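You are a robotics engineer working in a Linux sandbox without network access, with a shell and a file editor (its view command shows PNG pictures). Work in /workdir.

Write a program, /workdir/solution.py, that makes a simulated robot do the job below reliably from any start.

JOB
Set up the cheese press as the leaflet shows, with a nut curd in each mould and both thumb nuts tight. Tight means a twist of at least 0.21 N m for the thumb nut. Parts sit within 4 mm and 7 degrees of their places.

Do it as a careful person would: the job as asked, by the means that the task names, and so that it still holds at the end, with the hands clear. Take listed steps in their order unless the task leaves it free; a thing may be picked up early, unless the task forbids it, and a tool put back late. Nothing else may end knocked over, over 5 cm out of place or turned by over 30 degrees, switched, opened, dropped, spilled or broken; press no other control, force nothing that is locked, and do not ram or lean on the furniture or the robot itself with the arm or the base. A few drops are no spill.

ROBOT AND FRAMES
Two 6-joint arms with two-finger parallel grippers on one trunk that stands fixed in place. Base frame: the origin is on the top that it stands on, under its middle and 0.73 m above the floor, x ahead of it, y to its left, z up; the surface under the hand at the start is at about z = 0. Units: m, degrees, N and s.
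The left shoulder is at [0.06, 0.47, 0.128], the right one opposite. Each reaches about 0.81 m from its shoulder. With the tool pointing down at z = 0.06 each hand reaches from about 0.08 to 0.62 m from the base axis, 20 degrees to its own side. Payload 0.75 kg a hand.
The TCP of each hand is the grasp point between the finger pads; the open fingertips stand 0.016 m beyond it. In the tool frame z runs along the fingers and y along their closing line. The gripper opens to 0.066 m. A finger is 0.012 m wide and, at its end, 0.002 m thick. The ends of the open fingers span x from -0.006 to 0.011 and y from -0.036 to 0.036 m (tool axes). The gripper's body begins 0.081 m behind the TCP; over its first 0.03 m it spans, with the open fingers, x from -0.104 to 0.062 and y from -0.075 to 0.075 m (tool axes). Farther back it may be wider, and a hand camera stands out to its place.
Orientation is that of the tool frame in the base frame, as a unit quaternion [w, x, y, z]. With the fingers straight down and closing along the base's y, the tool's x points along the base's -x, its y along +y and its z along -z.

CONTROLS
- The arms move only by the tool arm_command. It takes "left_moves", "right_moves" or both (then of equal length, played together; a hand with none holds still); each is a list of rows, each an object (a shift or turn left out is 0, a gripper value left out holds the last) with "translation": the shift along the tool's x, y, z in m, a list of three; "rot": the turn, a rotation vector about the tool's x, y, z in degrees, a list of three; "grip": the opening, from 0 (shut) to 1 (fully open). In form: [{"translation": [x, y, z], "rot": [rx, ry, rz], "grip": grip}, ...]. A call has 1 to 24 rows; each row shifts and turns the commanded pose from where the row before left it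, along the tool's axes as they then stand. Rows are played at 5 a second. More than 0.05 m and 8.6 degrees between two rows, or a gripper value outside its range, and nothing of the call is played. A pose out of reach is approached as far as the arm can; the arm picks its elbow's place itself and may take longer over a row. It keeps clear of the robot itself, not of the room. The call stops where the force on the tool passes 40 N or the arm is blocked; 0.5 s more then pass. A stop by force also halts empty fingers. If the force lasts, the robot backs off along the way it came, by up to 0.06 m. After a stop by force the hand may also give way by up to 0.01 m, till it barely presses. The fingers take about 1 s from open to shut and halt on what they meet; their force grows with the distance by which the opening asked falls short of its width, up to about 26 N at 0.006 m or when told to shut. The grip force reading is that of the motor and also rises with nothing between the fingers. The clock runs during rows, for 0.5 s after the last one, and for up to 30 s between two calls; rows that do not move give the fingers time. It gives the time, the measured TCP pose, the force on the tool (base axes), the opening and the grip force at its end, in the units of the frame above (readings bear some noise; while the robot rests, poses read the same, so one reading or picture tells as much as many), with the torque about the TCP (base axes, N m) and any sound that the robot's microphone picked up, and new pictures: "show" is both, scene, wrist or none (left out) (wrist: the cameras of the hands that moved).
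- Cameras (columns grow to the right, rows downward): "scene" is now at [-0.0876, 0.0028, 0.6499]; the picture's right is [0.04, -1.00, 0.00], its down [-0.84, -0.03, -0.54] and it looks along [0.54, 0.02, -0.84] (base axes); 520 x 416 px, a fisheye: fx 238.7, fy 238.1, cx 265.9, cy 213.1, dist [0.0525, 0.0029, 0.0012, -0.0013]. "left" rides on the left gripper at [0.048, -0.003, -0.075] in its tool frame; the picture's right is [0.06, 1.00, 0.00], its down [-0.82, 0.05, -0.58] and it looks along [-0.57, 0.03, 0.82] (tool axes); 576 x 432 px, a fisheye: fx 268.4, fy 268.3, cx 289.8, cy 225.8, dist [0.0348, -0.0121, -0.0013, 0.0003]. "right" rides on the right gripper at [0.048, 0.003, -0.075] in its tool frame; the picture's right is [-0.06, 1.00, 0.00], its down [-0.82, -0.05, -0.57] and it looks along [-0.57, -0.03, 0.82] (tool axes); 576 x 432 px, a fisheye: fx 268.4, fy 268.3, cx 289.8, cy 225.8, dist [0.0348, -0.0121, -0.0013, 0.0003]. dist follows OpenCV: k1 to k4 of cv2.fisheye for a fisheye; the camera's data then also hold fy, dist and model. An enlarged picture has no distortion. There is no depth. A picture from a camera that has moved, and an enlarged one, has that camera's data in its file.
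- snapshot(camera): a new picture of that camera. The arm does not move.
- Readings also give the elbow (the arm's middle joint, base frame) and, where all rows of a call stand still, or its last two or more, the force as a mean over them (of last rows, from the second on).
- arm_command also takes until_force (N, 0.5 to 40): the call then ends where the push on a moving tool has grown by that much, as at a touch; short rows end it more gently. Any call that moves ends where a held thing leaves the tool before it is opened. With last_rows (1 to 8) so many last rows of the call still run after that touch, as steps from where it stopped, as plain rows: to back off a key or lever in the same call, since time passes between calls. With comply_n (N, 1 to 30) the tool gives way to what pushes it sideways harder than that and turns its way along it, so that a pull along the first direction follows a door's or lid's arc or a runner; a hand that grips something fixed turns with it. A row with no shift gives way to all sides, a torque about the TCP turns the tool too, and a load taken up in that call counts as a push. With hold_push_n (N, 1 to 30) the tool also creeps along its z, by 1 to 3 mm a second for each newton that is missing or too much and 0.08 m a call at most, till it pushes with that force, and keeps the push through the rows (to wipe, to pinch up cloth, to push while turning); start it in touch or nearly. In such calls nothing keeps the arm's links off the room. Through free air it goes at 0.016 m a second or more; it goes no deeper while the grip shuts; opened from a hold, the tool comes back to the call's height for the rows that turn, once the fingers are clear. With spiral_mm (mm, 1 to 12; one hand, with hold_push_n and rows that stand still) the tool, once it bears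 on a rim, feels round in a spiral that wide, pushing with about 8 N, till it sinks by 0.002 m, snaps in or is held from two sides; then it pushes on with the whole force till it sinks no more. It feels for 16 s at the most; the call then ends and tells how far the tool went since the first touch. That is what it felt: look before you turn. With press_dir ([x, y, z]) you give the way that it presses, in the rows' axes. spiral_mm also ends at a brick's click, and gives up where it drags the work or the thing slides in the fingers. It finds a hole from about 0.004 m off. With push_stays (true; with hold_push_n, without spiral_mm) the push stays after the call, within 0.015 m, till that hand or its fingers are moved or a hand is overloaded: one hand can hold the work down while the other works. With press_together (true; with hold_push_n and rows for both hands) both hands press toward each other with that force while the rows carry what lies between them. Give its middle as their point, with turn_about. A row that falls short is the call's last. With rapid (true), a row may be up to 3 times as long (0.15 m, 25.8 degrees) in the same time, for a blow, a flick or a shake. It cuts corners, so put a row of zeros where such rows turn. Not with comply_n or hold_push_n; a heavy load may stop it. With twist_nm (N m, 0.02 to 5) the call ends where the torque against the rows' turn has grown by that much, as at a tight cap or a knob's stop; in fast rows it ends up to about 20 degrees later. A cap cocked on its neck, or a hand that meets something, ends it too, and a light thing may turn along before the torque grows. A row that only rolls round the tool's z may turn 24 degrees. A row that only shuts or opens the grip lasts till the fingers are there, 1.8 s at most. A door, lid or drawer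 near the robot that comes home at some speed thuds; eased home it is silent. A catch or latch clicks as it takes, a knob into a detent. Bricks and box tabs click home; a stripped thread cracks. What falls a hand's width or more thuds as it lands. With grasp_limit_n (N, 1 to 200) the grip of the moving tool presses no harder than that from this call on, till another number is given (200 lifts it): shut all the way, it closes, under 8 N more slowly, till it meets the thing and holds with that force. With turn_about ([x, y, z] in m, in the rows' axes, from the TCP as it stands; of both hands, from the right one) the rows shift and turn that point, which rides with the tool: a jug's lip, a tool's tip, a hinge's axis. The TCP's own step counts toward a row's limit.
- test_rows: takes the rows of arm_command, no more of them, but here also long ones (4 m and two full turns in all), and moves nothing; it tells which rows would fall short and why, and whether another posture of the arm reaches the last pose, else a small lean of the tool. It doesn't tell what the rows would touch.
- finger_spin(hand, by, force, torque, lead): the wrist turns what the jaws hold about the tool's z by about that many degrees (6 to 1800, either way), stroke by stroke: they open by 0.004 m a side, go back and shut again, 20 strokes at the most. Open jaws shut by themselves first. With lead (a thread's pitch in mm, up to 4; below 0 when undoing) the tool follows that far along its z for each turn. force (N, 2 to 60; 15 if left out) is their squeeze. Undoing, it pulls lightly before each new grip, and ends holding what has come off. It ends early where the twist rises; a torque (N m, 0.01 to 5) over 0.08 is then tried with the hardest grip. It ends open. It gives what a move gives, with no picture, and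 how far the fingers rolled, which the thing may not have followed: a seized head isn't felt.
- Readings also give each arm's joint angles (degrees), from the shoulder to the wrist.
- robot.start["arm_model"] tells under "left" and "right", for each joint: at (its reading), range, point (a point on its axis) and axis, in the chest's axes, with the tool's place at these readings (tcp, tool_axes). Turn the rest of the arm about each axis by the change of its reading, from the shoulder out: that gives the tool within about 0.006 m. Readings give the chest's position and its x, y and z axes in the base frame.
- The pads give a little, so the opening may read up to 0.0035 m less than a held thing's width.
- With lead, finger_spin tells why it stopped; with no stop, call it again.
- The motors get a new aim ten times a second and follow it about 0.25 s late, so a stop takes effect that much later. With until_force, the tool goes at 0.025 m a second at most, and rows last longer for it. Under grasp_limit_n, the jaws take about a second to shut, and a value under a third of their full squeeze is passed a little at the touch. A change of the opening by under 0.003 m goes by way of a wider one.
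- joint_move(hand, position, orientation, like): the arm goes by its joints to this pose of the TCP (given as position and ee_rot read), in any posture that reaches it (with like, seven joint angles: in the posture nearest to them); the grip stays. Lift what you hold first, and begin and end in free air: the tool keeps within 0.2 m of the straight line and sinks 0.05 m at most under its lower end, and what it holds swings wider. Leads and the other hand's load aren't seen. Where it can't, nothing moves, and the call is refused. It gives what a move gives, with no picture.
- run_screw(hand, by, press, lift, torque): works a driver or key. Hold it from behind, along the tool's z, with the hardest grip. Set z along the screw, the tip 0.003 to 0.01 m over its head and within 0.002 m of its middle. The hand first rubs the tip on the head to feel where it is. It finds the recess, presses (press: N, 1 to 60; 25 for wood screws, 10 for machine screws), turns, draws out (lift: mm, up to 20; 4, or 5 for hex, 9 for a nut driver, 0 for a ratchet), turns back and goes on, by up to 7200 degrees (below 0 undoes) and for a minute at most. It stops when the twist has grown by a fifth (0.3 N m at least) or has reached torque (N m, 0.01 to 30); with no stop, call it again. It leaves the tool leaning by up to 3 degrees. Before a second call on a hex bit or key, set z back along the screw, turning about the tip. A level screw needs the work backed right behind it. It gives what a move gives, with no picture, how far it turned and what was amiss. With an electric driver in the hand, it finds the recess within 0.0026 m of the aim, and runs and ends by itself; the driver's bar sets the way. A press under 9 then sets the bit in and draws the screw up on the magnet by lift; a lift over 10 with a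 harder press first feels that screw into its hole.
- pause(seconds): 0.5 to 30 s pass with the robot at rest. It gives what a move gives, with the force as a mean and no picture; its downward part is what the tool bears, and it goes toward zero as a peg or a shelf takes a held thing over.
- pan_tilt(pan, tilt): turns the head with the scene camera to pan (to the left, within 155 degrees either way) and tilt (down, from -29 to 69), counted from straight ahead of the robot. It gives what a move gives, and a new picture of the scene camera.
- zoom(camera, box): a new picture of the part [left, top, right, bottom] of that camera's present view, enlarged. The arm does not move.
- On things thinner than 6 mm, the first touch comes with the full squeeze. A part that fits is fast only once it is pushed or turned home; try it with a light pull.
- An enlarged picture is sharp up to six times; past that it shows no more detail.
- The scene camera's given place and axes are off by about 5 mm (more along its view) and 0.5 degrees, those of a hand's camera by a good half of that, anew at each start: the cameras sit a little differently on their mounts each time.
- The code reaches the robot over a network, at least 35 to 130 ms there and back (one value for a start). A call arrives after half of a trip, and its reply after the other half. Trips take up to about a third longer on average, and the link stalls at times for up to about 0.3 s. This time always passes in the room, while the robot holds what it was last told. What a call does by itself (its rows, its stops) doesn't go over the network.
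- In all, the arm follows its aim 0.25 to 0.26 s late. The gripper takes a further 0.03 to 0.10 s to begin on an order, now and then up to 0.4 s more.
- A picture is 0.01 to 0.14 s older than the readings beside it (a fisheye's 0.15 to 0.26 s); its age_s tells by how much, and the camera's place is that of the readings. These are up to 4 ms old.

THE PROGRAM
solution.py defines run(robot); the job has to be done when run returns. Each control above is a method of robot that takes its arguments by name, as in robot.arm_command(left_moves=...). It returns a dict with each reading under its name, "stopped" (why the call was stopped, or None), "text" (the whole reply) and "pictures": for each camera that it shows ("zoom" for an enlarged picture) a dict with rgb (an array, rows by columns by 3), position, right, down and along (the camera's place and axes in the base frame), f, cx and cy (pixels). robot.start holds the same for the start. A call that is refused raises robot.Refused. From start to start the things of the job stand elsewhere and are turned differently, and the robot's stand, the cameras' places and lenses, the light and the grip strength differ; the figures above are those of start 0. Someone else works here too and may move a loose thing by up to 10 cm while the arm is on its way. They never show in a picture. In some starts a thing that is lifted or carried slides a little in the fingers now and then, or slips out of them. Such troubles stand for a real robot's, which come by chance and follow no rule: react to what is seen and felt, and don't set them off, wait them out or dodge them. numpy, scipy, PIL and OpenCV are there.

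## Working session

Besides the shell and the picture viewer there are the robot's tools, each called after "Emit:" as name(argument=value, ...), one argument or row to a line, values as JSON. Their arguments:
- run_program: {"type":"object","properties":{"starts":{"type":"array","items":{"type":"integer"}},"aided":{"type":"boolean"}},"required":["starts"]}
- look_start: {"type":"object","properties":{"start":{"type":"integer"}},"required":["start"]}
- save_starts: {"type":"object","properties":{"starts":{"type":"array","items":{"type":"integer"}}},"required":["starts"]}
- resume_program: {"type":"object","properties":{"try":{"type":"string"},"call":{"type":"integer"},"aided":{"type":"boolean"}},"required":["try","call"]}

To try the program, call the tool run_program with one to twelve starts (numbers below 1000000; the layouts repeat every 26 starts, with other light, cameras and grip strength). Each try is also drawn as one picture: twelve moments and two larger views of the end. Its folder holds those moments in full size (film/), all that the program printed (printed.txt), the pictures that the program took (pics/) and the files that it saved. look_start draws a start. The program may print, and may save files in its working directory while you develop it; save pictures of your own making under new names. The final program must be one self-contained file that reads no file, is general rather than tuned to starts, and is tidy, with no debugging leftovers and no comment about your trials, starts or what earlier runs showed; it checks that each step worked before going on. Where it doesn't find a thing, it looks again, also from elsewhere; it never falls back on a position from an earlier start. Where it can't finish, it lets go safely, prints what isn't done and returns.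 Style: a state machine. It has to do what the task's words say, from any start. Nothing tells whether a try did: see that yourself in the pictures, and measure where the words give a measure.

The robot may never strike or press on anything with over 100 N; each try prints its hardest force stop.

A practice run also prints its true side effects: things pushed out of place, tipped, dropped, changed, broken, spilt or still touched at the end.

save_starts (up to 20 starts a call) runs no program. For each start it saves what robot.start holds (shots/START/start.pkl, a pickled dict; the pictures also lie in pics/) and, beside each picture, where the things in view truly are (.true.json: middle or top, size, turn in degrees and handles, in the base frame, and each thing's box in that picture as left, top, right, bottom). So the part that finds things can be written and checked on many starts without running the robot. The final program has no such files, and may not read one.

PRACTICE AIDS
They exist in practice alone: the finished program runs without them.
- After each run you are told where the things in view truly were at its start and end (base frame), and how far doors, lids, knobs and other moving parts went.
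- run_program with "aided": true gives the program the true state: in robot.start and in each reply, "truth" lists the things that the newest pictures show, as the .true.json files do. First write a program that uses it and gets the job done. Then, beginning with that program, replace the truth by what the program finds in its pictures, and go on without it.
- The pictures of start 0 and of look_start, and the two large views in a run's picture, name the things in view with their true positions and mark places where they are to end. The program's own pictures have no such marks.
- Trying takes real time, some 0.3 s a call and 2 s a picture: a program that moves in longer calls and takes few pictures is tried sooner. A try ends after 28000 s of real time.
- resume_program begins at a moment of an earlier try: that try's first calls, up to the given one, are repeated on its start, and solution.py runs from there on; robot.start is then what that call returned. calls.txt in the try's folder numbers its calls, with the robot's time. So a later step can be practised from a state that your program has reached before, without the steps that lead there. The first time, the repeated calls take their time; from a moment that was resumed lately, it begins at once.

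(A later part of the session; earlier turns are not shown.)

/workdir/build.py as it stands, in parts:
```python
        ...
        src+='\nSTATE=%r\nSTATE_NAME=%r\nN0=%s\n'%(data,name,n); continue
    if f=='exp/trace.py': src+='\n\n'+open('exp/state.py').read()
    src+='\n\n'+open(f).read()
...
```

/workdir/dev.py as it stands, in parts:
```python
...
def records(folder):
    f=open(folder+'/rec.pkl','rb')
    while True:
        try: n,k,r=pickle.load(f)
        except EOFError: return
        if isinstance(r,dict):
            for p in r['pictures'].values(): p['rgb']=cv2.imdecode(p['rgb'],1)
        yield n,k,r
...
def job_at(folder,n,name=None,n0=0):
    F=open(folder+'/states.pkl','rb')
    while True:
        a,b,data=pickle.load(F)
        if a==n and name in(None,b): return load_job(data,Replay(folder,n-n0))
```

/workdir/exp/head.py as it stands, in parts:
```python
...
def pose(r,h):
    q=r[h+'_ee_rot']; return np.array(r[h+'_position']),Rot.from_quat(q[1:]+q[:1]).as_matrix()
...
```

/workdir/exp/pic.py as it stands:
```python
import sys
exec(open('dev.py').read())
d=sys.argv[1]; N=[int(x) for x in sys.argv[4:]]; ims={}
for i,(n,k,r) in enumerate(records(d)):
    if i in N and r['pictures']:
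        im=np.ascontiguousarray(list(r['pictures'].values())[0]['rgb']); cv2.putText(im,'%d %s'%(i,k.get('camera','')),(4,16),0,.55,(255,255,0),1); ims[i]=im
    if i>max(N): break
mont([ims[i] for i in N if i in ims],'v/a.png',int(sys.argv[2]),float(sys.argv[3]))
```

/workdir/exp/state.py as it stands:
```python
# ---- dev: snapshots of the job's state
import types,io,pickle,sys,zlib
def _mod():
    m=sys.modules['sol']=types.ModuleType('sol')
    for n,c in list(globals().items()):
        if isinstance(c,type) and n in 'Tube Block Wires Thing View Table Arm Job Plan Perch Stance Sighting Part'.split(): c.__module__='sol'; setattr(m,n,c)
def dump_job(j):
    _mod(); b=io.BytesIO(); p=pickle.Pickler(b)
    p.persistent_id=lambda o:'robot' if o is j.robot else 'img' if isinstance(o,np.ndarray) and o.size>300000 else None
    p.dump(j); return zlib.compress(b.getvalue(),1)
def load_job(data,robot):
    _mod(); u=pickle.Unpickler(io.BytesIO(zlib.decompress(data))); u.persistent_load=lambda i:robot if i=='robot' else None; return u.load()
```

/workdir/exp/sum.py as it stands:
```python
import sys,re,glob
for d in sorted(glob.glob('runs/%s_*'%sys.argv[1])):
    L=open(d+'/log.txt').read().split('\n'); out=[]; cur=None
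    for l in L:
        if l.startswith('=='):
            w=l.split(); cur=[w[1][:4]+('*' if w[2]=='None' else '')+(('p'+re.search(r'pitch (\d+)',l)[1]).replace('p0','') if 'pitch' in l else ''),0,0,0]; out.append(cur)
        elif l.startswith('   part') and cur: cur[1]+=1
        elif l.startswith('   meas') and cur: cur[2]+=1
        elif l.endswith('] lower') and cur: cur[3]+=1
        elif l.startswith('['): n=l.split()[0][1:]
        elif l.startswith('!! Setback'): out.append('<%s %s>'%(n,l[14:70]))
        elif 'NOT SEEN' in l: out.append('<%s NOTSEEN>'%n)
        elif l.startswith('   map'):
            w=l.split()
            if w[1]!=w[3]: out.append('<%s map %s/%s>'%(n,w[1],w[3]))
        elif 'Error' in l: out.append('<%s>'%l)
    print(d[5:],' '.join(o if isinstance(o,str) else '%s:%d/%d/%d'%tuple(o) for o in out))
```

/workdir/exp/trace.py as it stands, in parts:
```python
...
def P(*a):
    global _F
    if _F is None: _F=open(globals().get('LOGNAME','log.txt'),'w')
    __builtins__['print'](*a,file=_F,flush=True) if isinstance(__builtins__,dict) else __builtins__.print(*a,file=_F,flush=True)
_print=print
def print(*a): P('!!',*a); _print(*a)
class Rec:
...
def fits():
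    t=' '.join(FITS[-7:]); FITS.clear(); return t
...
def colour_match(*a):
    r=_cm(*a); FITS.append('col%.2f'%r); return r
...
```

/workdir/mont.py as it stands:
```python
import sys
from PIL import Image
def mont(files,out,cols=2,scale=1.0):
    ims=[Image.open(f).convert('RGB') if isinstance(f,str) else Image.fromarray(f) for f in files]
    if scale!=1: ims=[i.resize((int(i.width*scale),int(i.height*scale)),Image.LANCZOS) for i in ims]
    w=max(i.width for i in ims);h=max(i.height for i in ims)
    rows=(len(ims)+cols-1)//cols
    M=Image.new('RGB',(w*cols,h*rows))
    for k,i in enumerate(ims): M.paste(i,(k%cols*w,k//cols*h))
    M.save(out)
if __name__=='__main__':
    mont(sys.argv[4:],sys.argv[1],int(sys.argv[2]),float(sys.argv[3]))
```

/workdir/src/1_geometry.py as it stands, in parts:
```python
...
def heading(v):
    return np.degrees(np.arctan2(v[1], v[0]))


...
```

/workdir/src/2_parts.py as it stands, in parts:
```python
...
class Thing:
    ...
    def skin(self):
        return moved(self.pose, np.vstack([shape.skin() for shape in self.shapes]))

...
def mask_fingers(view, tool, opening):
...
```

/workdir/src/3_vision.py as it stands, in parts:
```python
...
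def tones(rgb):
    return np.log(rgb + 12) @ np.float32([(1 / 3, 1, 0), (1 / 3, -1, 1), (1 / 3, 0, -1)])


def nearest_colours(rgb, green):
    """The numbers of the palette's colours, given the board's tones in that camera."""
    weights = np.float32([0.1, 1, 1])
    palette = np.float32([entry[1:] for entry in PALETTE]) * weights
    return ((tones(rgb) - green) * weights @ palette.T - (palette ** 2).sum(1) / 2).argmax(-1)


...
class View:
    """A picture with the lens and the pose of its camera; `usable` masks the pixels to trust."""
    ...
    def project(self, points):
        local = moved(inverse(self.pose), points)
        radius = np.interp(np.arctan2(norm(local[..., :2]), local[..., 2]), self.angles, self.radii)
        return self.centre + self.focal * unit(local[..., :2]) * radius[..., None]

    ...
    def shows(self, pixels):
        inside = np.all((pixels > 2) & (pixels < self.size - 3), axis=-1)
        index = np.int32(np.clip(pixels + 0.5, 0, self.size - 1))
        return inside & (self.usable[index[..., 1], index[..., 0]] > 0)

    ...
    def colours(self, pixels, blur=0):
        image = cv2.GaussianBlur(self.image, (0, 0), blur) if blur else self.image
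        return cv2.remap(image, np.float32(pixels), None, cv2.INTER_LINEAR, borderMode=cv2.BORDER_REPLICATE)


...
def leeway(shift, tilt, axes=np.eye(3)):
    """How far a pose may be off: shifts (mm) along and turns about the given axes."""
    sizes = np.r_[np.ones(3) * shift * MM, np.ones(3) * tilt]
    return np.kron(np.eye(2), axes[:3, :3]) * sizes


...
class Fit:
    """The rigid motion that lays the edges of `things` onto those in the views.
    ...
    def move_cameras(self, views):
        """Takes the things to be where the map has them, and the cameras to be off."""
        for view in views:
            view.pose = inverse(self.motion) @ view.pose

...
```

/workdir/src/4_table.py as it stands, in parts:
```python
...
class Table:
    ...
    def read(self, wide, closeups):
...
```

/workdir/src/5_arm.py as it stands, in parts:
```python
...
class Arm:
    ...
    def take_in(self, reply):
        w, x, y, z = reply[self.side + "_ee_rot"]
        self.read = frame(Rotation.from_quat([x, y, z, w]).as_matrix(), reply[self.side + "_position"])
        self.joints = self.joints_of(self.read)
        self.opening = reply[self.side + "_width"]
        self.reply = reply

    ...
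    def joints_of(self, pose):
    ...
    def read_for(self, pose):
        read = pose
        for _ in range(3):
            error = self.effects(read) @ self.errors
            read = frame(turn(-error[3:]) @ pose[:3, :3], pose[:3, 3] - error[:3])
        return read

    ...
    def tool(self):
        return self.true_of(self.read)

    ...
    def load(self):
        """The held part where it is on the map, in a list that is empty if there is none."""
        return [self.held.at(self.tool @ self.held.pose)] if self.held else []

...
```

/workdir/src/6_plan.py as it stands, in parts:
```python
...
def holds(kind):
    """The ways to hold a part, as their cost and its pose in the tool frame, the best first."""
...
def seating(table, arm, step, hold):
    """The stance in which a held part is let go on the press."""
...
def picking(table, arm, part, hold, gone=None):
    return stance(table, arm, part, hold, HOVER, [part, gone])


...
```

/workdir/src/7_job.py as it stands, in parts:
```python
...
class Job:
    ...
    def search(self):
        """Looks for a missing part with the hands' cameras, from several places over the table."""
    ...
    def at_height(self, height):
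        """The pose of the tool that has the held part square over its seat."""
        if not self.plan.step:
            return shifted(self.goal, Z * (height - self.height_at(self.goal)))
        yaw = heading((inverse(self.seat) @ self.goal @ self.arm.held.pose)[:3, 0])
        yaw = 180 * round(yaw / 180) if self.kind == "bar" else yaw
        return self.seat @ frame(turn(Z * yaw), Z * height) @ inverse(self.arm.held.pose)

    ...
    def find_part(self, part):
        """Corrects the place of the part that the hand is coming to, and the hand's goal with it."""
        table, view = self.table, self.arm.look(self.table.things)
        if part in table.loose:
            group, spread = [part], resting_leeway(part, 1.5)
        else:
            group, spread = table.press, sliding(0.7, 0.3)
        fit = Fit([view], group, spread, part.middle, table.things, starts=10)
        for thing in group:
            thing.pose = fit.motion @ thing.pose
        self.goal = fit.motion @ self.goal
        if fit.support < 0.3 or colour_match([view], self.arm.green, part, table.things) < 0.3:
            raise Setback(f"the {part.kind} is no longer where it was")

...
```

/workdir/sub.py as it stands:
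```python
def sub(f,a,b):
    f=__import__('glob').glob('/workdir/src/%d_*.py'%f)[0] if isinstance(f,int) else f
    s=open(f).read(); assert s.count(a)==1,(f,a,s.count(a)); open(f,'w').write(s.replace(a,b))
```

```bash
cd /workdir && grep -n -A40 "^== bar" runs/024_start26/log.txt | cut -c1-230 | head -70; python3 exp/sum.py 024 | sed -n '4p;6p' | fold -w 250
```

```text
317:== bar ('bar', 0) right cost 0.9 at [412.4 -76.3  10.2] tilt 0 pitch 0 x -22 spot None
318-[449 579s] reach
319-   part 453 off [ -0.9  -0.  -48.8] all:0.90/219[0.2,-0.5,-0.1] bar:0.96/139[0.,-0.5,0.1] col0.40
320-   part 455 off [ -1.    0.4 -19.7] all:0.93/197[-0.1,-0.3,-0.3] bar:0.96/149[-0.,0.,-0.] col0.34
321-!! Setback in reach: the bar is no longer where it was
322-[457 593s] recover
323-[461 599s] survey
324-   seat None OK base:0.79/502[-0.,0.,-0.] ['curd:0.00/0[0.,0.,0.]', 'follower:0.72/291[0.5,0.4,0.,]', 'follower:0.66/189[0.2,0.4,0.,]'] [('c1', 39.3, -0.1, 26.0), ('f-1', -40.5, 0.4, 54.0), ('f1', 41.3, -1.3, 54.0)]
325-   map 5 of 5 []
326:== bar ('bar', 0) right cost 0.9 at [412.5 -76.4  10.1] tilt 0 pitch 0 x -22 spot None
327-[472 607s] reach
328-   part 476 off [ -0.8  -0.9 -47.2] all:0.92/219[0.7,0.,0.5] bar:0.96/141[0.1,-0.2,0.1] col0.36
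329-   part 478 off [ -1.   -0.7 -20.2] all:0.93/196[-0.4,-0.5,0.2] bar:0.95/150[-0.,-0.1,0.1] col0.31
330-!! Setback in reach: the bar is no longer where it was
331-[480 621s] recover
332-[484 626s] survey
333-   seat None OK base:0.79/502[0.,0.,-0.] ['curd:0.00/0[0.,0.,0.]', 'follower:0.72/291[0.5,0.4,0.,]', 'follower:0.66/189[0.2,0.4,0.,]'] [('c1', 39.3, -0.1, 26.0), ('f-1', -40.5, 0.4, 54.0), ('f1', 41.3, -1.3, 54.0)]
334-   map 5 of 5 []
335:== bar ('bar', 0) right cost 0.9 at [412.5 -76.3  10.2] tilt 0 pitch 0 x -22 spot None
336-[495 634s] reach
337-   part 499 off [ -0.8   0.1 -45.6] all:0.92/220[0.5,-0.2,-0.2] bar:0.96/141[0.,-0.6,0.1] col0.37
338-!! Setback in reach: the bar is no longer where it was
339-[501 647s] recover
340-[505 653s] survey
341-   seat None OK base:0.80/502[0.,-0.,-0.] ['curd:0.00/0[0.,0.,0.]', 'follower:0.72/291[0.5,0.4,0.,]', 'follower:0.65/189[0.2,0.3,0.,]'] [('c1', 39.3, -0.1, 26.0), ('f-1', -40.4, 0.4, 54.0), ('f1', 41.3, -1.3, 54.0)]
342-   map 5 of 5 []
343:== bar ('bar', 0) right cost 0.9 at [412.4 -76.3  10.3] tilt 1 pitch 0 x -22 spot None
344-[516 660s] reach
345-   part 520 off [ -0.8  -0.3 -47.7] all:0.90/222[0.3,-0.2,-0.,] bar:0.95/140[0.1,-0.5,0.,] col0.38
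346-   part 522 off [ -0.2   0.6 -19.5] all:0.94/199[-0.2,0.,,0.2] bar:0.95/150[0.,,0.3,-0.,] col0.32
347-!! Setback in reach: the bar is no longer where it was
348-[524 674s] recover
349-[528 680s] survey
350-   seat None OK base:0.79/502[-0.,0.,-0.] ['curd:0.00/0[0.,0.,0.]', 'follower:0.72/291[0.5,0.4,0.,]', 'follower:0.66/189[0.2,0.4,0.,]'] [('c1', 39.3, -0.1, 26.0), ('f-1', -40.4, 0.4, 54.0), ('f1', 41.3, -1.3, 54.0)]
351-   map 5 of 5 []
352:== bar ('bar', 0) right cost 0.9 at [412.4 -76.3  10.3] tilt 1 pitch 0 x -22 spot None
353-[539 688s] reach
354-   part 543 off [ -0.6   0.3 -47. ] all:0.91/221[0.3,-0.2,-0.,] bar:0.95/141[0.,-0.5,0.1] col0.37
355-   part 545 off [ -0.7   0.4 -19.9] all:0.94/199[0.,-0.2,0.,] bar:0.96/149[0.,0.,-0.] col0.35
356-!! Setback in reach: the bar is no longer where it was
357-[547 701s] recover
358-[551 707s] survey
359-   seat None OK base:0.79/502[-0.,-0.,-0.] ['curd:0.00/0[0.,0.,0.]', 'follower:0.72/291[0.5,0.4,0.,]', 'follower:0.65/189[0.2,0.3,0.,]'] [('c1', 39.3, -0.1, 26.0), ('f-1', -40.4, 0.4, 54.0), ('f1', 41.3, -1.3, 54.0)]
360-   map 5 of 5 []
361-[562 714s] finish
362-!! Not done: 1 x bar to be put on the press; 2 x spring to be put on the press; 2 x nut to be put on the press; 2 x nut to be tightened
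024_start29 disc:5/4/1 discp15:4/2/1 moul:4/2/1 moul*:4/2/1 moul:4/2/1 curd:4/2/1 curdp15:4/4/1 foll:4/2/1 follp15:5/12/1 <351 align: the follower cannot be steered over its place> <382 NOTSEEN> <382 map 5/6> <409 NOTSEEN> foll:5/2/1 bar*:4/2/1 bar:4
/12/4 sprip15:4/2/1 sprip45:4/4/2 nut:4/4/1 nut*:1/0/0 <827 reach: the nut is no longer where it was> nut*:4/2/1 nut:9/12/3 perc:4/0/0 perc:5/0/0 perc:0/0/0
024_start31 disc:4/2/1 disc:5/2/1 moul:4/2/1 moul:5/7/2 <156 align: the left arm out of reach> <165 NOTSEEN> <165 map 9/10> <190 NOTSEEN> moul:4/12/2 curd:4/2/1 curd:5/2/1 foll:0/0/0 <361 reach: the follower is no longer where it was> foll:4/2/1 foll
:4/6/1 bar:3/2/1 spri:6/2/1 spri:4/2/1 nut:4/2/1 nutp15:8/2/1 perc:4/0/0 perc:4/0/0 perc:0/0/0
```

```bash
cd /workdir && cat > exp/st.py <<'E'
import re,glob,sys,collections,numpy as np
D=collections.defaultdict(list)
for f in sum([glob.glob('runs/%s_*/log.txt'%a) for a in sys.argv[1:]],[]):
    for l in open(f):
        m=re.search(r'^   part.* (\w+):([\d.]+)/(\d+)\[[^\]]*\] col([\d.]+)',l)
        if m: D[m[1]].append((float(m[2]),float(m[4]),int(m[3])))
for k,v in D.items():
    v=np.array(v); print(k,len(v),'sup',np.percentile(v[:,0],[0,5,50]).round(2),'col',np.percentile(v[:,1],[0,5,50]).round(2),'sum',np.percentile(v[:,:2].sum(1),[0,5,50]).round(2),'n',np.percentile(v[:,2],[0,5,50]))
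E
python3 exp/st.py 023 024; python3 exp/pic.py runs/024_start26 2 1 453 455 457
```

```text
disc 86 sup [0.75 0.79 0.84] col [0.96 0.96 0.98] sum [1.73 1.77 1.82] n [ 60.    78.75 107.  ]
mould 78 sup [0.73 0.81 0.87] col [0.76 0.81 0.96] sum [1.64 1.68 1.8 ] n [159. 172. 183.]
curd 68 sup [0.69 0.73 0.87] col [0.64 0.78 0.98] sum [1.33 1.57 1.84] n [50.   62.35 89.  ]
follower 75 sup [0.6  0.63 0.72] col [0.54 0.73 0.88] sum [1.29 1.42 1.6 ] n [ 70.  96. 129.]
bar 51 sup [0.91 0.92 0.94] col [0.31 0.34 0.83] sum [1.26 1.31 1.77] n [134. 137. 144.]
spring 47 sup [0.44 0.53 0.66] col [0.31 0.43 0.73] sum [1.   1.03 1.39] n [28.  36.3 58. ]
nut 45 sup [0.5  0.51 0.57] col [0.8  0.82 0.94] sum [1.34 1.39 1.49] n [51.  56.2 85. ]
press 66 sup [0.58 0.59 0.65] col [0.79 0.86 0.94] sum [1.48 1.51 1.57] n [242.   263.75 419.5 ]
```

View /workdir/v/a.png

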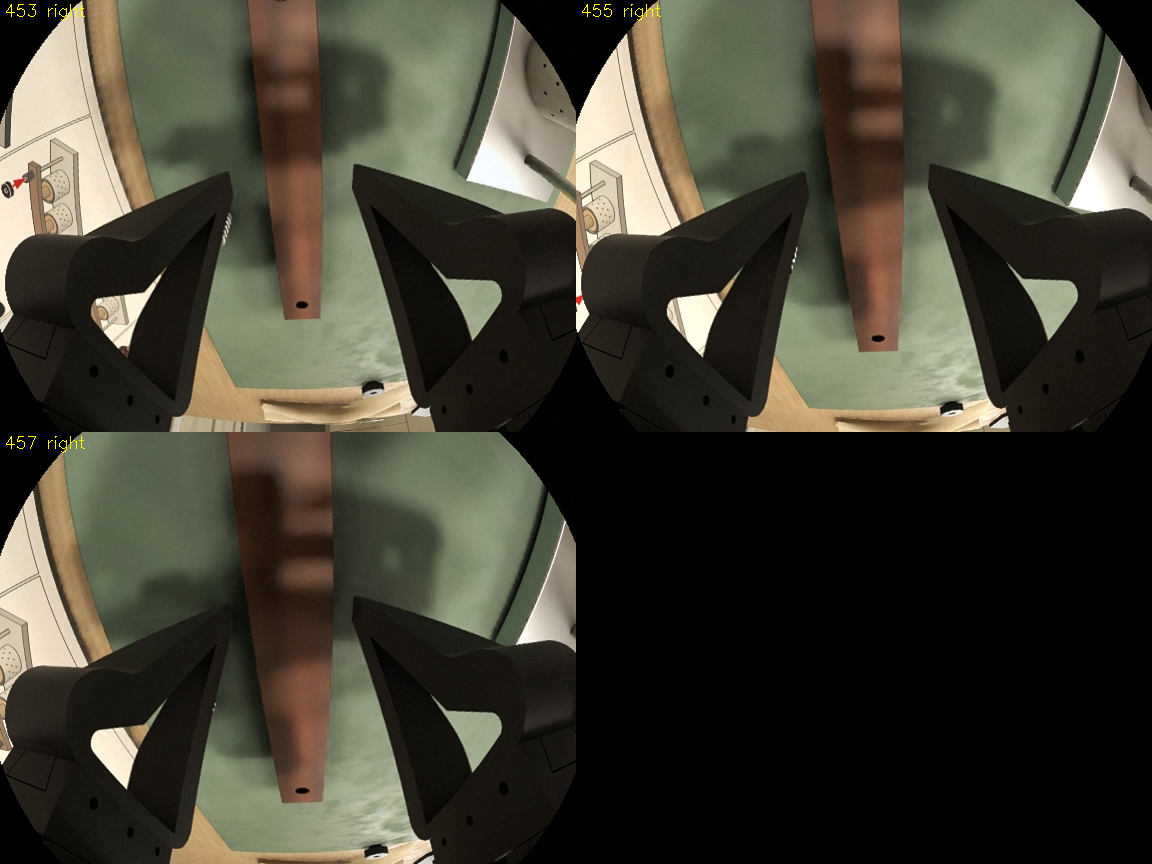

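```bash
cd /workdir && cat > exp/t1.py <<'E'
exec(open('dev.py').read())
import collections
for d in sorted(glob.glob('runs/02[34]_*')):
    F=open(d+'/states.pkl','rb'); S=[]
    while True:
        try: S.append(pickle.load(F))
        except EOFError: break
    want={}
    for (a,b,data),(a2,_,_) in zip(S,S[1:]):
        if b=='reach':
            j=load_job(data,None)
            if j.kind in('bar','spring'): want[(a,a2)]=j
    R=list(records(d))
    for (a,a2),j in list(want.items())[:3]:
        i=[i for i in range(a+1,a2+1) if R[i][0]=='snapshot'][0]
        arm=j.arm; arm.take_in(R[i-1][2]); v=View(R[i][2]['pictures'][arm.side]); v.pose=arm.tool@arm.mount; mask_fingers(v,arm.tool,arm.opening)
        Fit([v],j.table.things,leeway(2,1),arm.tool[:3,3]).move_cameras([v])
        p=j.plan.part; pts=p.middle+.9*(p.skin()-p.middle); rgb=v.colours(v.project(pts)[None])[0,v.shows(v.project(pts))]
        t=tones(rgb)-arm.green
        print(d,i,arm.side,p.kind,np.percentile(t,[15,50,85],axis=0).T.round(2).tolist(),collections.Counter(nearest_colours(rgb,arm.green).tolist()).most_common(3),arm.green)
E
python3 exp/t1.py 2>&1 | sed 's/0000[0-9]*//g; s/9999[0-9]*//g' | cut -c1-220
```

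```text
Traceback (most recent call last):
  File "/workdir/exp/t1.py", line 4, in <module>
    F=open(d+'/states.pkl','rb'); S=[]
FileNotFoundError: [Errno 2] No such file or directory: 'runs/023_start26/states.pkl'
```

```bash
cd /workdir && sed -i "s#runs/02\[34\]_\*#runs/024_*#; s/np.percentile(t,\[15,50,85\],axis=0).T.round(2).tolist()/str(np.percentile(t,[15,50,85],axis=0).T).replace('\\\\n','')/" exp/t1.py && python3 exp/t1.py 2>&1 | cut -c1-220; df -h /workdir | tail -1
```

```text
runs/024_start26 453 right bar [[-0.85 -0.49 -0.36] [ 0.36  0.4   0.45] [-0.    0.03  0.07]] [(6, 84), (13, 62), (3, 12)] [ 5.08 -0.08  0.2 ]
runs/024_start26 476 right bar [[-0.74 -0.37 -0.25] [ 0.36  0.4   0.45] [-0.    0.03  0.08]] [(6, 88), (13, 57), (3, 13)] [ 5.08 -0.08  0.2 ]
runs/024_start26 499 right bar [[-0.79 -0.41 -0.28] [ 0.36  0.4   0.45] [-0.01  0.03  0.08]] [(6, 83), (13, 62), (3, 14)] [ 5.08 -0.08  0.2 ]
runs/024_start28 380 right bar [[-0.9  -0.49 -0.32] [ 0.39  0.47  0.5 ] [ 0.02  0.07  0.1 ]] [(13, 89), (6, 24), (3, 6)] [ 4.74 -0.16  0.14]
runs/024_start28 437 left spring [[-0.65 -0.64 -0.57] [ 0.    0.01  0.02] [-0.02 -0.    0.01]] [(1, 24)] [ 4.71 -0.13  0.17]
runs/024_start28 455 left spring [[-0.72 -0.24  0.04] [ 0.16  0.18  0.19] [-0.13 -0.1  -0.06]] [(8, 12), (7, 9), (1, 2)] [ 4.71 -0.13  0.17]
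runs/024_start29 469 left bar [[-1.06 -0.62 -0.37] [ 0.44  0.51  0.55] [ 0.05  0.11  0.15]] [(13, 106), (6, 9), (3, 4)] [ 4.74 -0.13  0.13]
runs/024_start29 506 right bar [[-0.93 -0.45 -0.17] [ 0.4   0.51  0.55] [ 0.02  0.12  0.16]] [(13, 100), (6, 10), (4, 5)] [ 4.76 -0.12  0.14]
runs/024_start29 673 right spring [[-0.47  0.03  0.31] [ 0.14  0.16  0.19] [-0.1  -0.07 -0.03]] [(7, 18), (8, 4), (4, 2)] [ 4.76 -0.12  0.14]
runs/024_start30 385 right bar [[-0.99 -0.5  -0.39] [ 0.42  0.48  0.51] [ 0.04  0.09  0.11]] [(13, 101), (6, 14), (3, 4)] [ 4.86 -0.12  0.17]
runs/024_start30 459 right spring [[-0.87 -0.52  0.31] [ 0.12  0.15  0.24] [-0.14 -0.04  0.  ]] [(7, 9), (8, 7), (4, 5)] [ 4.86 -0.12  0.17]
runs/024_start30 506 left spring [[-0.62 -0.16  0.2 ] [ 0.15  0.17  0.24] [-0.15 -0.12 -0.  ]] [(8, 10), (7, 8), (4, 4)] [ 4.75 -0.18  0.17]
runs/024_start31 479 left bar [[-1.1  -0.63 -0.44] [ 0.42  0.48  0.53] [ 0.02  0.1   0.14]] [(13, 128), (6, 25), (12, 1)] [ 4.84 -0.15  0.16]
runs/024_start31 534 left spring [[-0.75 -0.29  0.21] [ 0.16  0.18  0.26] [-0.14 -0.09  0.01]] [(7, 11), (8, 7), (4, 4)] [ 4.84 -0.15  0.16]
runs/024_start31 581 right spring [[-1.19 -0.7   0.04] [ 0.12  0.16  0.19] [-0.1  -0.03  0.02]] [(8, 11), (7, 5), (1, 4)] [ 4.9  -0.13  0.16]
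/dev/vda        252G  5.4G   76G   7% /
```

```bash
cd /workdir && python3 - <<'E'
from sub import sub
sub(7,'''if fit.support < 0.3 or colour_match([view], self.arm.green, part, table.things) < 0.3:''','''if fit.support < 0.3 or fit.support + colour_match([view], self.arm.green, part, table.things) < 0.8:''')
sub('exp/trace.py',"def print(*a): P('!!',*a); _print(*a)","def print(*a): P('!!',*a,'|',fits()); _print(*a)")
E
python3 exp/pic.py runs/024_start27 1 2 380 381 382 383 379 378 | head; grep -n "^\[" runs/024_start27/log.txt | sed -n '70,90p'; sed -n '/^\[8[01][0-9] /,/^\[85/p' runs/024_start29/log.txt | cut -c1-200 | head -30; ls runs/024_start27 runs/024_start27/film
```

```text
270:[377 481s] lower
280:[386 490s] release
281:[387 491s] leave
282:[388 493s] survey
286:[399 501s] recover
287:[399 501s] survey
291:[408 506s] recover
292:[408 506s] survey
296:[417 512s] recover
297:[417 512s] survey
301:[426 517s] recover
302:[426 517s] survey
306:[435 523s] recover
307:[435 523s] survey
310:[444 528s] finish
[805 902s] lower
      lower rel [ 0.7  0.9 13.2] tilt [-0.5 -0.3] F [-0.5, 1.0, 2.9]
      lower rel [ 0.4  0.4 11.3] tilt [-0.5 -0.3] F [1.3, 1.3, 4.8]
      lower rel [ 0.4  1.9 10.3] tilt [-0.5 -0.5] F [1.3, 3.7, 6.8]
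      lower rel [0.2 1.7 9. ] tilt [-0.5 -0.6] F [1.1, 3.9, 5.1]
      lower rel [0.1 1.9 6. ] tilt [-0.6 -0.8] F [1.7, 3.7, 4.5]
      lower rel [0.1 2.  3.5] tilt [-0.6 -0.8] F [0.6, 3.9, 4.4]
      lower rel [0.  1.7 1.5] tilt [-0.6 -0.5] F [0.4, 3.7, 3.9]
      lower rel [0.1 1.7 0.2] tilt [-0.6 -0.8] F [1.9, 3.4, 4.4]
[813 910s] release
[814 911s] leave
[815 913s] survey
   seat ('nut', -1) OK base:0.70/229[-0.1,-0.,-0.,] ['spring:0.64/48[-0.2,0.1,-0.,]', 'nut:0.53/86[0.1,0.5,-3.,]', 'col0.94'] [('s-1', -100.3, 1.5, 102.0), ('s1', 99.8, 0.1, 102.0), ('n-1', -100.1, 0.
   map 1 of 1 []
== nut None left cost 3.9 at [295.7 316.   10.5] tilt 0 pitch 0 x 3 spot [225.    6.6  10. ]
[827 921s] reach
   part 830 off [ -2.2  -0.9 -47.1] all:0.69/205[0.1,1.3,-0.9] nut:0.64/56[-0.5,-0.8,0.,] col0.98
!! Setback in reach: the nut is no longer where it was
[832 938s] recover
[836 944s] survey
   seat None OK base:0.70/235[0.,-0.1,-0.,] ['spring:0.81/13[-0.5,1.3,-0.,]', 'spring:0.66/48[-0.2,0.2,-0.,]', 'nut:0.59/86[0.1,0.2,-0.4]'] [('s-1', -100.3, 1.4, 102.0), ('s1', 99.8, 0.3, 102.0), ('n-
   map 1 of 1 [('nut', 323, 269, 18, 0)]
== nut None left cost 4.0 at [323.1 268.8  10. ] tilt 0 pitch 0 x 3 spot [225.    6.6  10. ]
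[847 950s] reach
   part 850 off [  1.9   1.3 -45.7] all:0.73/186[-0.5,-0.6,0.1] nut:0.69/52[-0.2,-1.,,0.1] col0.98
   part 852 off [ -0.5   0.2 -21.3] all:0.77/162[-0.3,-0.,-0.1] nut:0.59/81[-0.1,-0.1,0.,] col0.94
   part 854 off [-0.8 -0.3 -5.4] all:0.74/145[0.2,0.,0.,] nut:0.56/90[0.1,0.2,0.1] col0.96
   part 856 off [-0.8 -0.5  0.4] all:0.70/136[0.2,-0.,,0.2] nut:0.53/95[0.,-0.1,-0.1] col0.98
[856 971s] grasp
runs/024_start27:
calls.txt
film
film.png
log.txt
pics
printed.txt
rec.pkl
solution.py
states.pkl

runs/024_start27/film:
00_0s.png
01_37s.png
02_59s.png
03_100s.png
04_150s.png
05_200s.png
06_241s.png
07_321s.png
08_436s.png
09_506s.png
10_517s.png
11_529s.pngTraceback (most recent call last):
  File "/workdir/exp/pic.py", line 8, in <module>
    mont([ims[i] for i in N if i in ims],'v/a.png',int(sys.argv[2]),float(sys.argv[3]))
    ~~~~^^^^^^^^^^^^^^^^^^^^^^^^^^^^^^^^^^^^^^^^^^^^^^^^^^^^^^^^^^^^^^^^^^^^^^^^^^^^^^^
  File "/workdir/mont.py", line 6, in mont
    w=max(i.width for i in ims);h=max(i.height for i in ims)
ValueError: max() iterable argument is empty
```

View /workdir/runs/024_start27/film/11_529s.png

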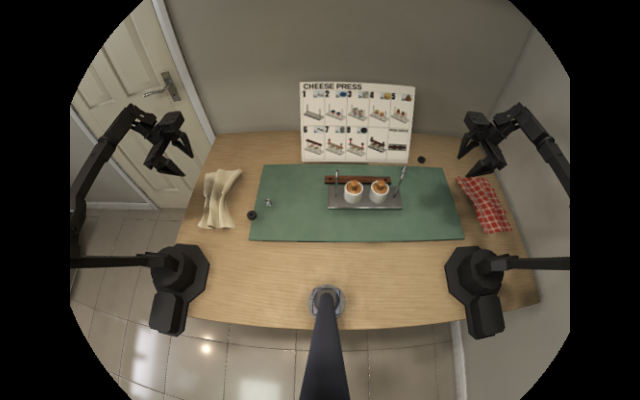

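```bash
cd /workdir && cat > exp/t2.py <<'E'
exec(open('dev.py').read())
j=job_at('runs/024_start27',399,'recover'); T=j.table
bar=[p for p in T.loose if p.kind=='bar'][0]
print(bar.foot,heading(bar.pose[:3,0]),T.base.foot,heading(T.base.pose[:3,0]),[(p.kind,p.foot) for p in T.loose])
for c,h in holds('bar'):
    print('%.1f'%c,h[:3,3]*1000,[('%.1f'%picking(T,a,bar,h).cost,'%.1f'%seating(T,a,('bar',0),h).cost) for a in j.arms])
E
python3 exp/t2.py
```

```text
[ 0.43 -0.12  0.01] 89.49394114270643 [ 0.35 -0.13  0.01] 89.58860940734927 [('bar', array([ 0.43, -0.12,  0.01])), ('spring', array([0.33, 0.19, 0.01])), ('spring', array([ 0.48, -0.3 ,  0.01])), ('nut', array([ 0.55, -0.39,  0.  ])), ('nut', array([0.28, 0.24, 0.01]))]
0.0 [ 3.   0.  18.5] [('inf', 'inf'), ('inf', '0.0')]
1.0 [-22.    0.   18.5] [('inf', 'inf'), ('inf', '-0.0')]
1.0 [28.   0.  18.5] [('inf', 'inf'), ('inf', '0.1')]
3.4 [ 4.79  0.   19.67] [('inf', 'inf'), ('inf', '0.1')]
3.4 [ 1.28  0.   19.42] [('inf', 'inf'), ('inf', '-0.0')]
4.0 [-47.    0.   18.5] [('inf', 'inf'), ('inf', '-0.0')]
4.0 [53.   0.  18.5] [('inf', 'inf'), ('inf', '0.1')]
4.4 [-22.87   0.    12.95] [('inf', 'inf'), ('inf', '-0.1')]
4.4 [28.94  0.   13.2 ] [('inf', 'inf'), ('inf', '0.2')]
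4.4 [25.43  0.   25.89] [('inf', 'inf'), ('inf', '0.0')]
4.4 [-19.36   0.    26.14] [('inf', 'inf'), ('inf', '0.1')]
7.4 [53.08  0.    6.73] [('inf', 'inf'), ('inf', '0.2')]
7.4 [-47.02   0.     6.48] [('inf', 'inf'), ('inf', '-0.1')]
7.4 [49.57  0.   32.37] [('inf', 'inf'), ('inf', '0.1')]
7.4 [-43.51   0.    32.62] [('inf', 'inf'), ('inf', '0.1')]
9.0 [78.   0.  18.5] [('inf', 'inf'), ('inf', '0.2')]
9.0 [-72.    0.   18.5] [('inf', 'inf'), ('inf', '-0.1')]
10.0 [-0.9   0.   19.75] [('inf', 'inf'), ('inf', '0.5')]
10.0 [ 7.15  0.   20.19] [('inf', 'inf'), ('inf', 'inf')]
11.0 [28.8   0.    7.69] [('inf', 'inf'), ('inf', '2.2')]
11.0 [-22.55   0.     7.25] [('inf', 'inf'), ('inf', '17.6')]
11.0 [-14.5    0.    32.69] [('inf', '9.7'), ('inf', '9.9')]
11.0 [20.75  0.   32.25] [('inf', '0.8'), ('inf', '0.5')]
12.4 [77.23  0.    0.26] [('inf', 'inf'), ('inf', '0.2')]
12.4 [-67.66   0.    39.09] [('inf', 'inf'), ('inf', '0.0')]
12.4 [73.72  0.   38.84] [('inf', '1.2'), ('inf', '0.8')]
12.4 [-71.17   0.     0.01] [('inf', 'inf'), ('inf', '-0.2')]
14.0 [-44.2    0.    -5.25] [('inf', 'inf'), ('inf', 'inf')]
14.0 [42.4   0.   44.75] [('inf', '0.8'), ('inf', '0.5')]
14.0 [-36.15   0.    45.19] [('inf', '0.1'), ('inf', '0.2')]
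14.0 [50.45  0.   -4.81] [('inf', 'inf'), ('inf', '0.3')]
19.0 [-57.8    0.    57.69] [('inf', '0.1'), ('inf', '0.2')]
19.0 [64.05  0.   57.25] [('inf', '0.8'), ('inf', '0.5')]
19.0 [-65.85   0.   -17.75] [('inf', 'inf'), ('inf', '-0.2')]
19.0 [ 72.1    0.   -17.31] [('inf', 'inf'), ('inf', '0.4')]
```

```bash
cd /workdir && grep -n "TEXT" runs/024_*/log.txt | cut -c1-200 | head -20; sed -n '/^== follower.*pitch 15/,/^\[382/p' runs/024_start29/log.txt | cut -c1-210 | head -60
```

```text
runs/024_start30/log.txt:233:      TEXT 334 arm_command ['heard: thud']
runs/024_start31/log.txt:112:      TEXT 162 arm_command ['left hand out of reach, approached as far as the arm can: row 4 (row 4: the arm is stretched; short by 0.004 m and 0.0 degrees)']
== follower ('follower', 1) left cost 5.2 at [403.8 359.4   7.3] tilt 19 pitch 15 x -3 spot None
[335 406s] reach
   part 338 off [ -4.9   0.6 -52.8] all:0.77/277[-1.2,0.2,-0.9] follower:0.86/70[-0.2,-0.3,-0.3] col0.91
   part 340 off [ -2.3  -0.8 -30. ] all:0.80/273[0.1,0.1,-0.5] follower:0.84/96[-0.,-0.2,-0.1] col0.89
   part 342 off [ 0.1 -0.6 -8.2] all:0.83/209[0.5,-0.,-0.,] follower:0.84/105[0.1,-0.1,0.1] col0.81
   part 344 off [-1.   1.  -2.2] all:0.82/199[-0.3,0.1,0.1] follower:0.83/106[-0.1,0.,,0.1] col0.81
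   part 346 off [-0.6  0.2 -0. ] all:0.83/197[0.,0.1,0.1] follower:0.83/107[0.,-0.1,-0.,] col0.85
[346 423s] grasp
   held 349 w 22.4 [-2.3 -0.2 34.5] [14.8  0.4] all:0.82/141[0.3,0.1,0.2] follower:0.77/77[-0.,,0.3,0.,]
[349 426s] carry
[351 437s] align
   meas 352 rel [ 0.8  0.7 22.6] tilt [-0.2 -0.4] miss 1.1 held [-2.4 -0.2 34.7] all:0.83/267[-0.3,-0.,,0.4] follower:0.73/77[-0.1,0.3,-0.2] press:0.81/232[-0.,-0.,-0.8] mould:0.72/48[0.2,-0.3,0.,]
      align rel [0.6 1.7 1.6] tilt [-0.1 -1.6] F [-0.2, -2.3, -0.3]
   meas 354 rel [1.1 0.5 2.1] tilt [-1.2 -0.1] miss 1.2 held [-1.3 -0.6 34.4] all:0.81/274[0.2,0.3,-0.4] follower:0.58/85[0.4,-0.,,0.5] follower:0.65/89[0.2,-0.9,4.3] press:0.84/263[0.1,0.1,-0.6] mould:0.77/76[
   meas 356 rel [ 0.  -0.1 23.2] tilt [-0.5  2.5] miss 0.1 held [-1.7 -0.3 34.7] all:0.82/255[-0.2,0.5,-0.7] follower:0.71/86[-0.4,0.,-0.3] press:0.82/241[-0.,,0.,-1.1] mould:0.75/46[-0.,,0.1,-0.,]
      align rel [ 0.   0.3 29.7] tilt [-0.1  0.8] F [-2.9, 5.2, -0.6]
      align rel [-0.3  3.4 13.3] tilt [ 0.1 -1. ] F [1.9, -5.6, -0.2]
   meas 359 rel [-1.5  5.5 12.9] tilt [ 2.1 -4.6] miss 5.7 held [-3.3 -0.3 34.4] all:0.74/300[0.3,-0.5,0.1] follower:0.79/76[-0.,,0.,-0.1] press:0.72/314[0.,-0.1,-0.9] mould:0.55/68[0.1,-0.,,0.,]
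   meas 361 rel [ 2.  -1.8 33. ] tilt [-0.3  0.5] miss 2.7 held [-3.3 -0.3 34.5] all:0.87/263[-0.5,0.6,-0.6] follower:0.81/76[-0.1,-0.,-0.1] press:0.85/179[0.2,0.2,-0.6] mould:0.92/19[0.1,0.2,0.,]
      align rel [ 0.8 -1.3 35.6] tilt [-0.1  0.4] F [-0.8, 4.2, -1.0]
      align rel [ 0.6 -1.1 35.1] tilt [0.  0.4] F [1.0, -3.9, 2.1]
      align rel [ 0.3  1.2 26.4] tilt [-0.  -0.5] F [2.7, -7.4, 2.1]
      align rel [ 0.   1.2 19.2] tilt [ 0.1 -0.7] F [2.5, -7.3, 2.0]
      align rel [-0.5  0.8  6.7] tilt [ 0.2 -0.9] F [2.0, -6.8, 0.2]
   meas 367 rel [ 1.4 -2.   6.4] tilt [-2.7  4.2] miss 2.5 held [-0.1 -0.2 35.5] all:0.82/273[-0.2,-0.2,-0.1] follower:0.41/76[0.1,0.,-0.2] follower:0.62/91[0.7,-0.9,-0.2] press:0.85/238[0.1,0.,-0.3] mould:0.69
   meas 369 rel [-3.2  0.7 38.8] tilt [ 2.5 -1.1] miss 3.3 held [-3.5 -0.3 34.6] all:0.86/252[-0.6,0.,-0.3] follower:0.54/87[0.,,0.4,-0.2] follower:0.70/76[-0.6,0.9,0.2] press:0.81/236[0.2,0.1,-0.5] mould:0.80/
      align rel [-0.5  1.1 16.5] tilt [ 0.4 -1.7] F [5.6, -16.4, 1.8]
      align rel [-0.9  1.   4.9] tilt [ 0.2 -0.6] F [5.1, -15.5, 1.4]
   meas 372 rel [ 1.4 -2.2  4.5] tilt [-3.2  4.6] miss 2.6 held [-0.  -0.4 35.6] all:0.81/269[-0.2,-0.2,0.1] follower:0.52/76[-0.1,0.,,0.1] follower:0.63/91[0.7,-0.9,-0.1] press:0.79/237[0.,,0.,-0.2] mould:0.61
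   meas 374 rel [-2.3 -0.7 46.4] tilt [ 1.7 -0. ] miss 2.4 held [-3.3 -0.4 34.8] all:0.86/259[0.1,0.2,0.2] follower:0.78/76[-0.7,0.9,0.1] press:0.84/196[0.2,0.2,0.2] mould:0.87/30[-0.1,-0.2,-0.,]
      align rel [ 1.5  0.6 31.3] tilt [ 0.2 -1.4] F [4.4, -11.8, 0.6]
      align rel [ 0.   0.6 20.4] tilt [ 0.1 -0.6] F [4.3, -15.1, 2.1]
      align rel [-0.1  0.8 12.2] tilt [ 0.1 -0.7] F [4.3, -15.9, 2.1]
   meas 378 rel [ 1.4 -1.8 11.4] tilt [-2.9  3.7] miss 2.3 held [-0.7 -0.6 36.5] all:0.82/266[0.4,0.3,0.1] follower:0.57/76[0.,0.,0.2] follower:0.68/91[0.6,-0.6,-0.9] press:0.84/238[0.,0.1,0.,] mould:0.82/42[-0
!! Setback in align: the follower cannot be steered over its place
[379 466s] recover
[382 470s] survey
```

```bash
cd /workdir && cat > exp/t3.py <<'E'
exec(open('dev.py').read())
import re
rows=[]
for d in sorted(sum([glob.glob('runs/%s_*'%a) for a in sys.argv[1:]],[])):
    if not os.path.exists(d+'/states.pkl'): continue
    F=open(d+'/states.pkl','rb'); S=[]
    while True:
        try: S.append(pickle.load(F))
        except EOFError: break
    L=open(d+'/log.txt').read()
    for i,(a,b,data) in enumerate(S):
        if b=='align' and S[i-1][1]=='carry':
            j=load_job(data,None)
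            if not j.plan.step: continue
            e=[s for s in S[i:] if s[1] in('release','recover')][0]
            seg=L[re.search(r'\[%d \d+s\] align'%a,L).start():re.search(r'\[%d \d+s\] %s'%(e[0],e[1]),L).start()]
            J=j.arm.joints_of(j.arm.read_for(j.at_height(j.entry)))
            rows.append((J[2],d[5:],a,j.kind,j.arm.side,str(J.round()),e[0]-a,seg.count('meas'),seg.count('] lower'),e[1]))
for r in sorted(rows): print('%.0f'%r[0],*r[1:])
E
python3 exp/t3.py 023 024 | awk 'NR<=32 || $(NF-2)>2'
```

```text
Traceback (most recent call last):
  File "/workdir/exp/t3.py", line 15, in <module>
    e=[s for s in S[i:] if s[1] in('release','recover')][0]
      ~~~~~~~~~~~~~~~~~~~~~~~~~~~~~~~~~~~~~~~~~~~~~~~~~~^^^
IndexError: list index out of range
```

```bash
cd /workdir && python3 exp/t3.py 024 | awk 'NR<=24 || $(NF-2)>2'
```

```text
31 024_start31 147 mould left [-65.  54.  31.  -0.  94.  -7.] 15 5 1 recover
31 024_start29 351 follower left [-72.  52.  31.   6.  81. 162.] 28 10 0 recover
32 024_start31 214 mould left [-66.  53.  32.   1.  93.  42.] 54 12 2 release
32 024_start29 271 curd left [-73.  52.  32.   7.  79. 162.] 9 4 1 release
36 024_start27 271 curd left [ -62.   50.   36.   -3.   77. -156.] 24 6 1 release
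37 024_start29 77 disc left [-74.  54.  37.   9.  74. 149.] 9 2 1 release
38 024_start28 170 mould left [-69.  51.  38.   5.  77. -14.] 5 2 1 release
39 024_start30 158 mould left [-69.  50.  39.   4.  75. -16.] 14 4 1 release
41 024_start31 105 mould right [63. 49. 41. -0. 93.  1.] 12 2 1 release
46 024_start30 347 follower left [-64.  43.  46.  -1.  89.  -1.] 21 4 1 release
47 024_start28 204 curd left [-64.  43.  47.   0.  91.   1.] 10 2 1 release
48 024_start30 216 curd left [-64.  43.  48.  -1.  88.  -1.] 13 2 1 release
48 024_start28 285 follower left [-64.  42.  48.   0.  91.   1.] 21 4 1 release
50 024_start31 487 bar left [-62.  34.  50.   0.  95.  26.] 30 2 1 release
50 024_start28 465 spring left [-61.  33.  50.   1. 101.   4.] 23 4 1 release
56 024_start30 516 spring left [-61.  29.  56.  -1.  94.   3.] 14 2 1 release
56 024_start28 72 disc left [-64.  44.  56.   0.  80.  71.] 33 8 2 release
56 024_start30 27 disc left [-64.  44.  56.  -0.  78. -11.] 25 6 1 release
59 024_start28 599 nut left [-61.  29.  59.   0.  92.   4.] 19 4 1 release
60 024_start30 598 nut left [-61.  28.  60.  -1.  90.   2.] 7 2 1 release
63 024_start27 363 follower right [ 58.  35.  63.  -7.  90. -29.] 23 2 1 release
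64 024_start30 117 mould right [62. 36. 64. -1. 80. -1.] 14 2 1 release
65 024_start30 395 bar right [ 59.  25.  65.  -1.  91. -33.] 47 4 1 release
66 024_start28 132 mould right [64. 35. 66. -4. 78.  5.] 12 2 1 release
68 024_start29 730 spring left [-67.  29.  68.   9.  37.  -7.] 35 4 2 release
70 024_start29 896 nut right [ 53.  22.  70.  -2.  92. -21.] 58 12 3 release
73 024_start31 435 follower right [59. 28. 73. -0. 80. -3.] 27 6 1 release
85 024_start30 299 follower right [56. 20. 85. -1. 75.  4.] 20 4 1 release
88 024_start28 334 follower right [59. 19. 88. -4. 72.  0.] 29 6 1 release
91 024_start28 646 nut right [55.  8. 91. -4. 81. -4.] 20 4 1 release
93 024_start29 516 bar right [62.  6. 93. -2. 82. 49.] 140 12 4 release
104 024_start29 792 nut right [ 76.  -3. 104.  -2.  79.  22.] 21 4 1 release
111 024_start29 28 disc right [ 67.  12. 111.  -2.  59.  13.] 21 4 1 release
```

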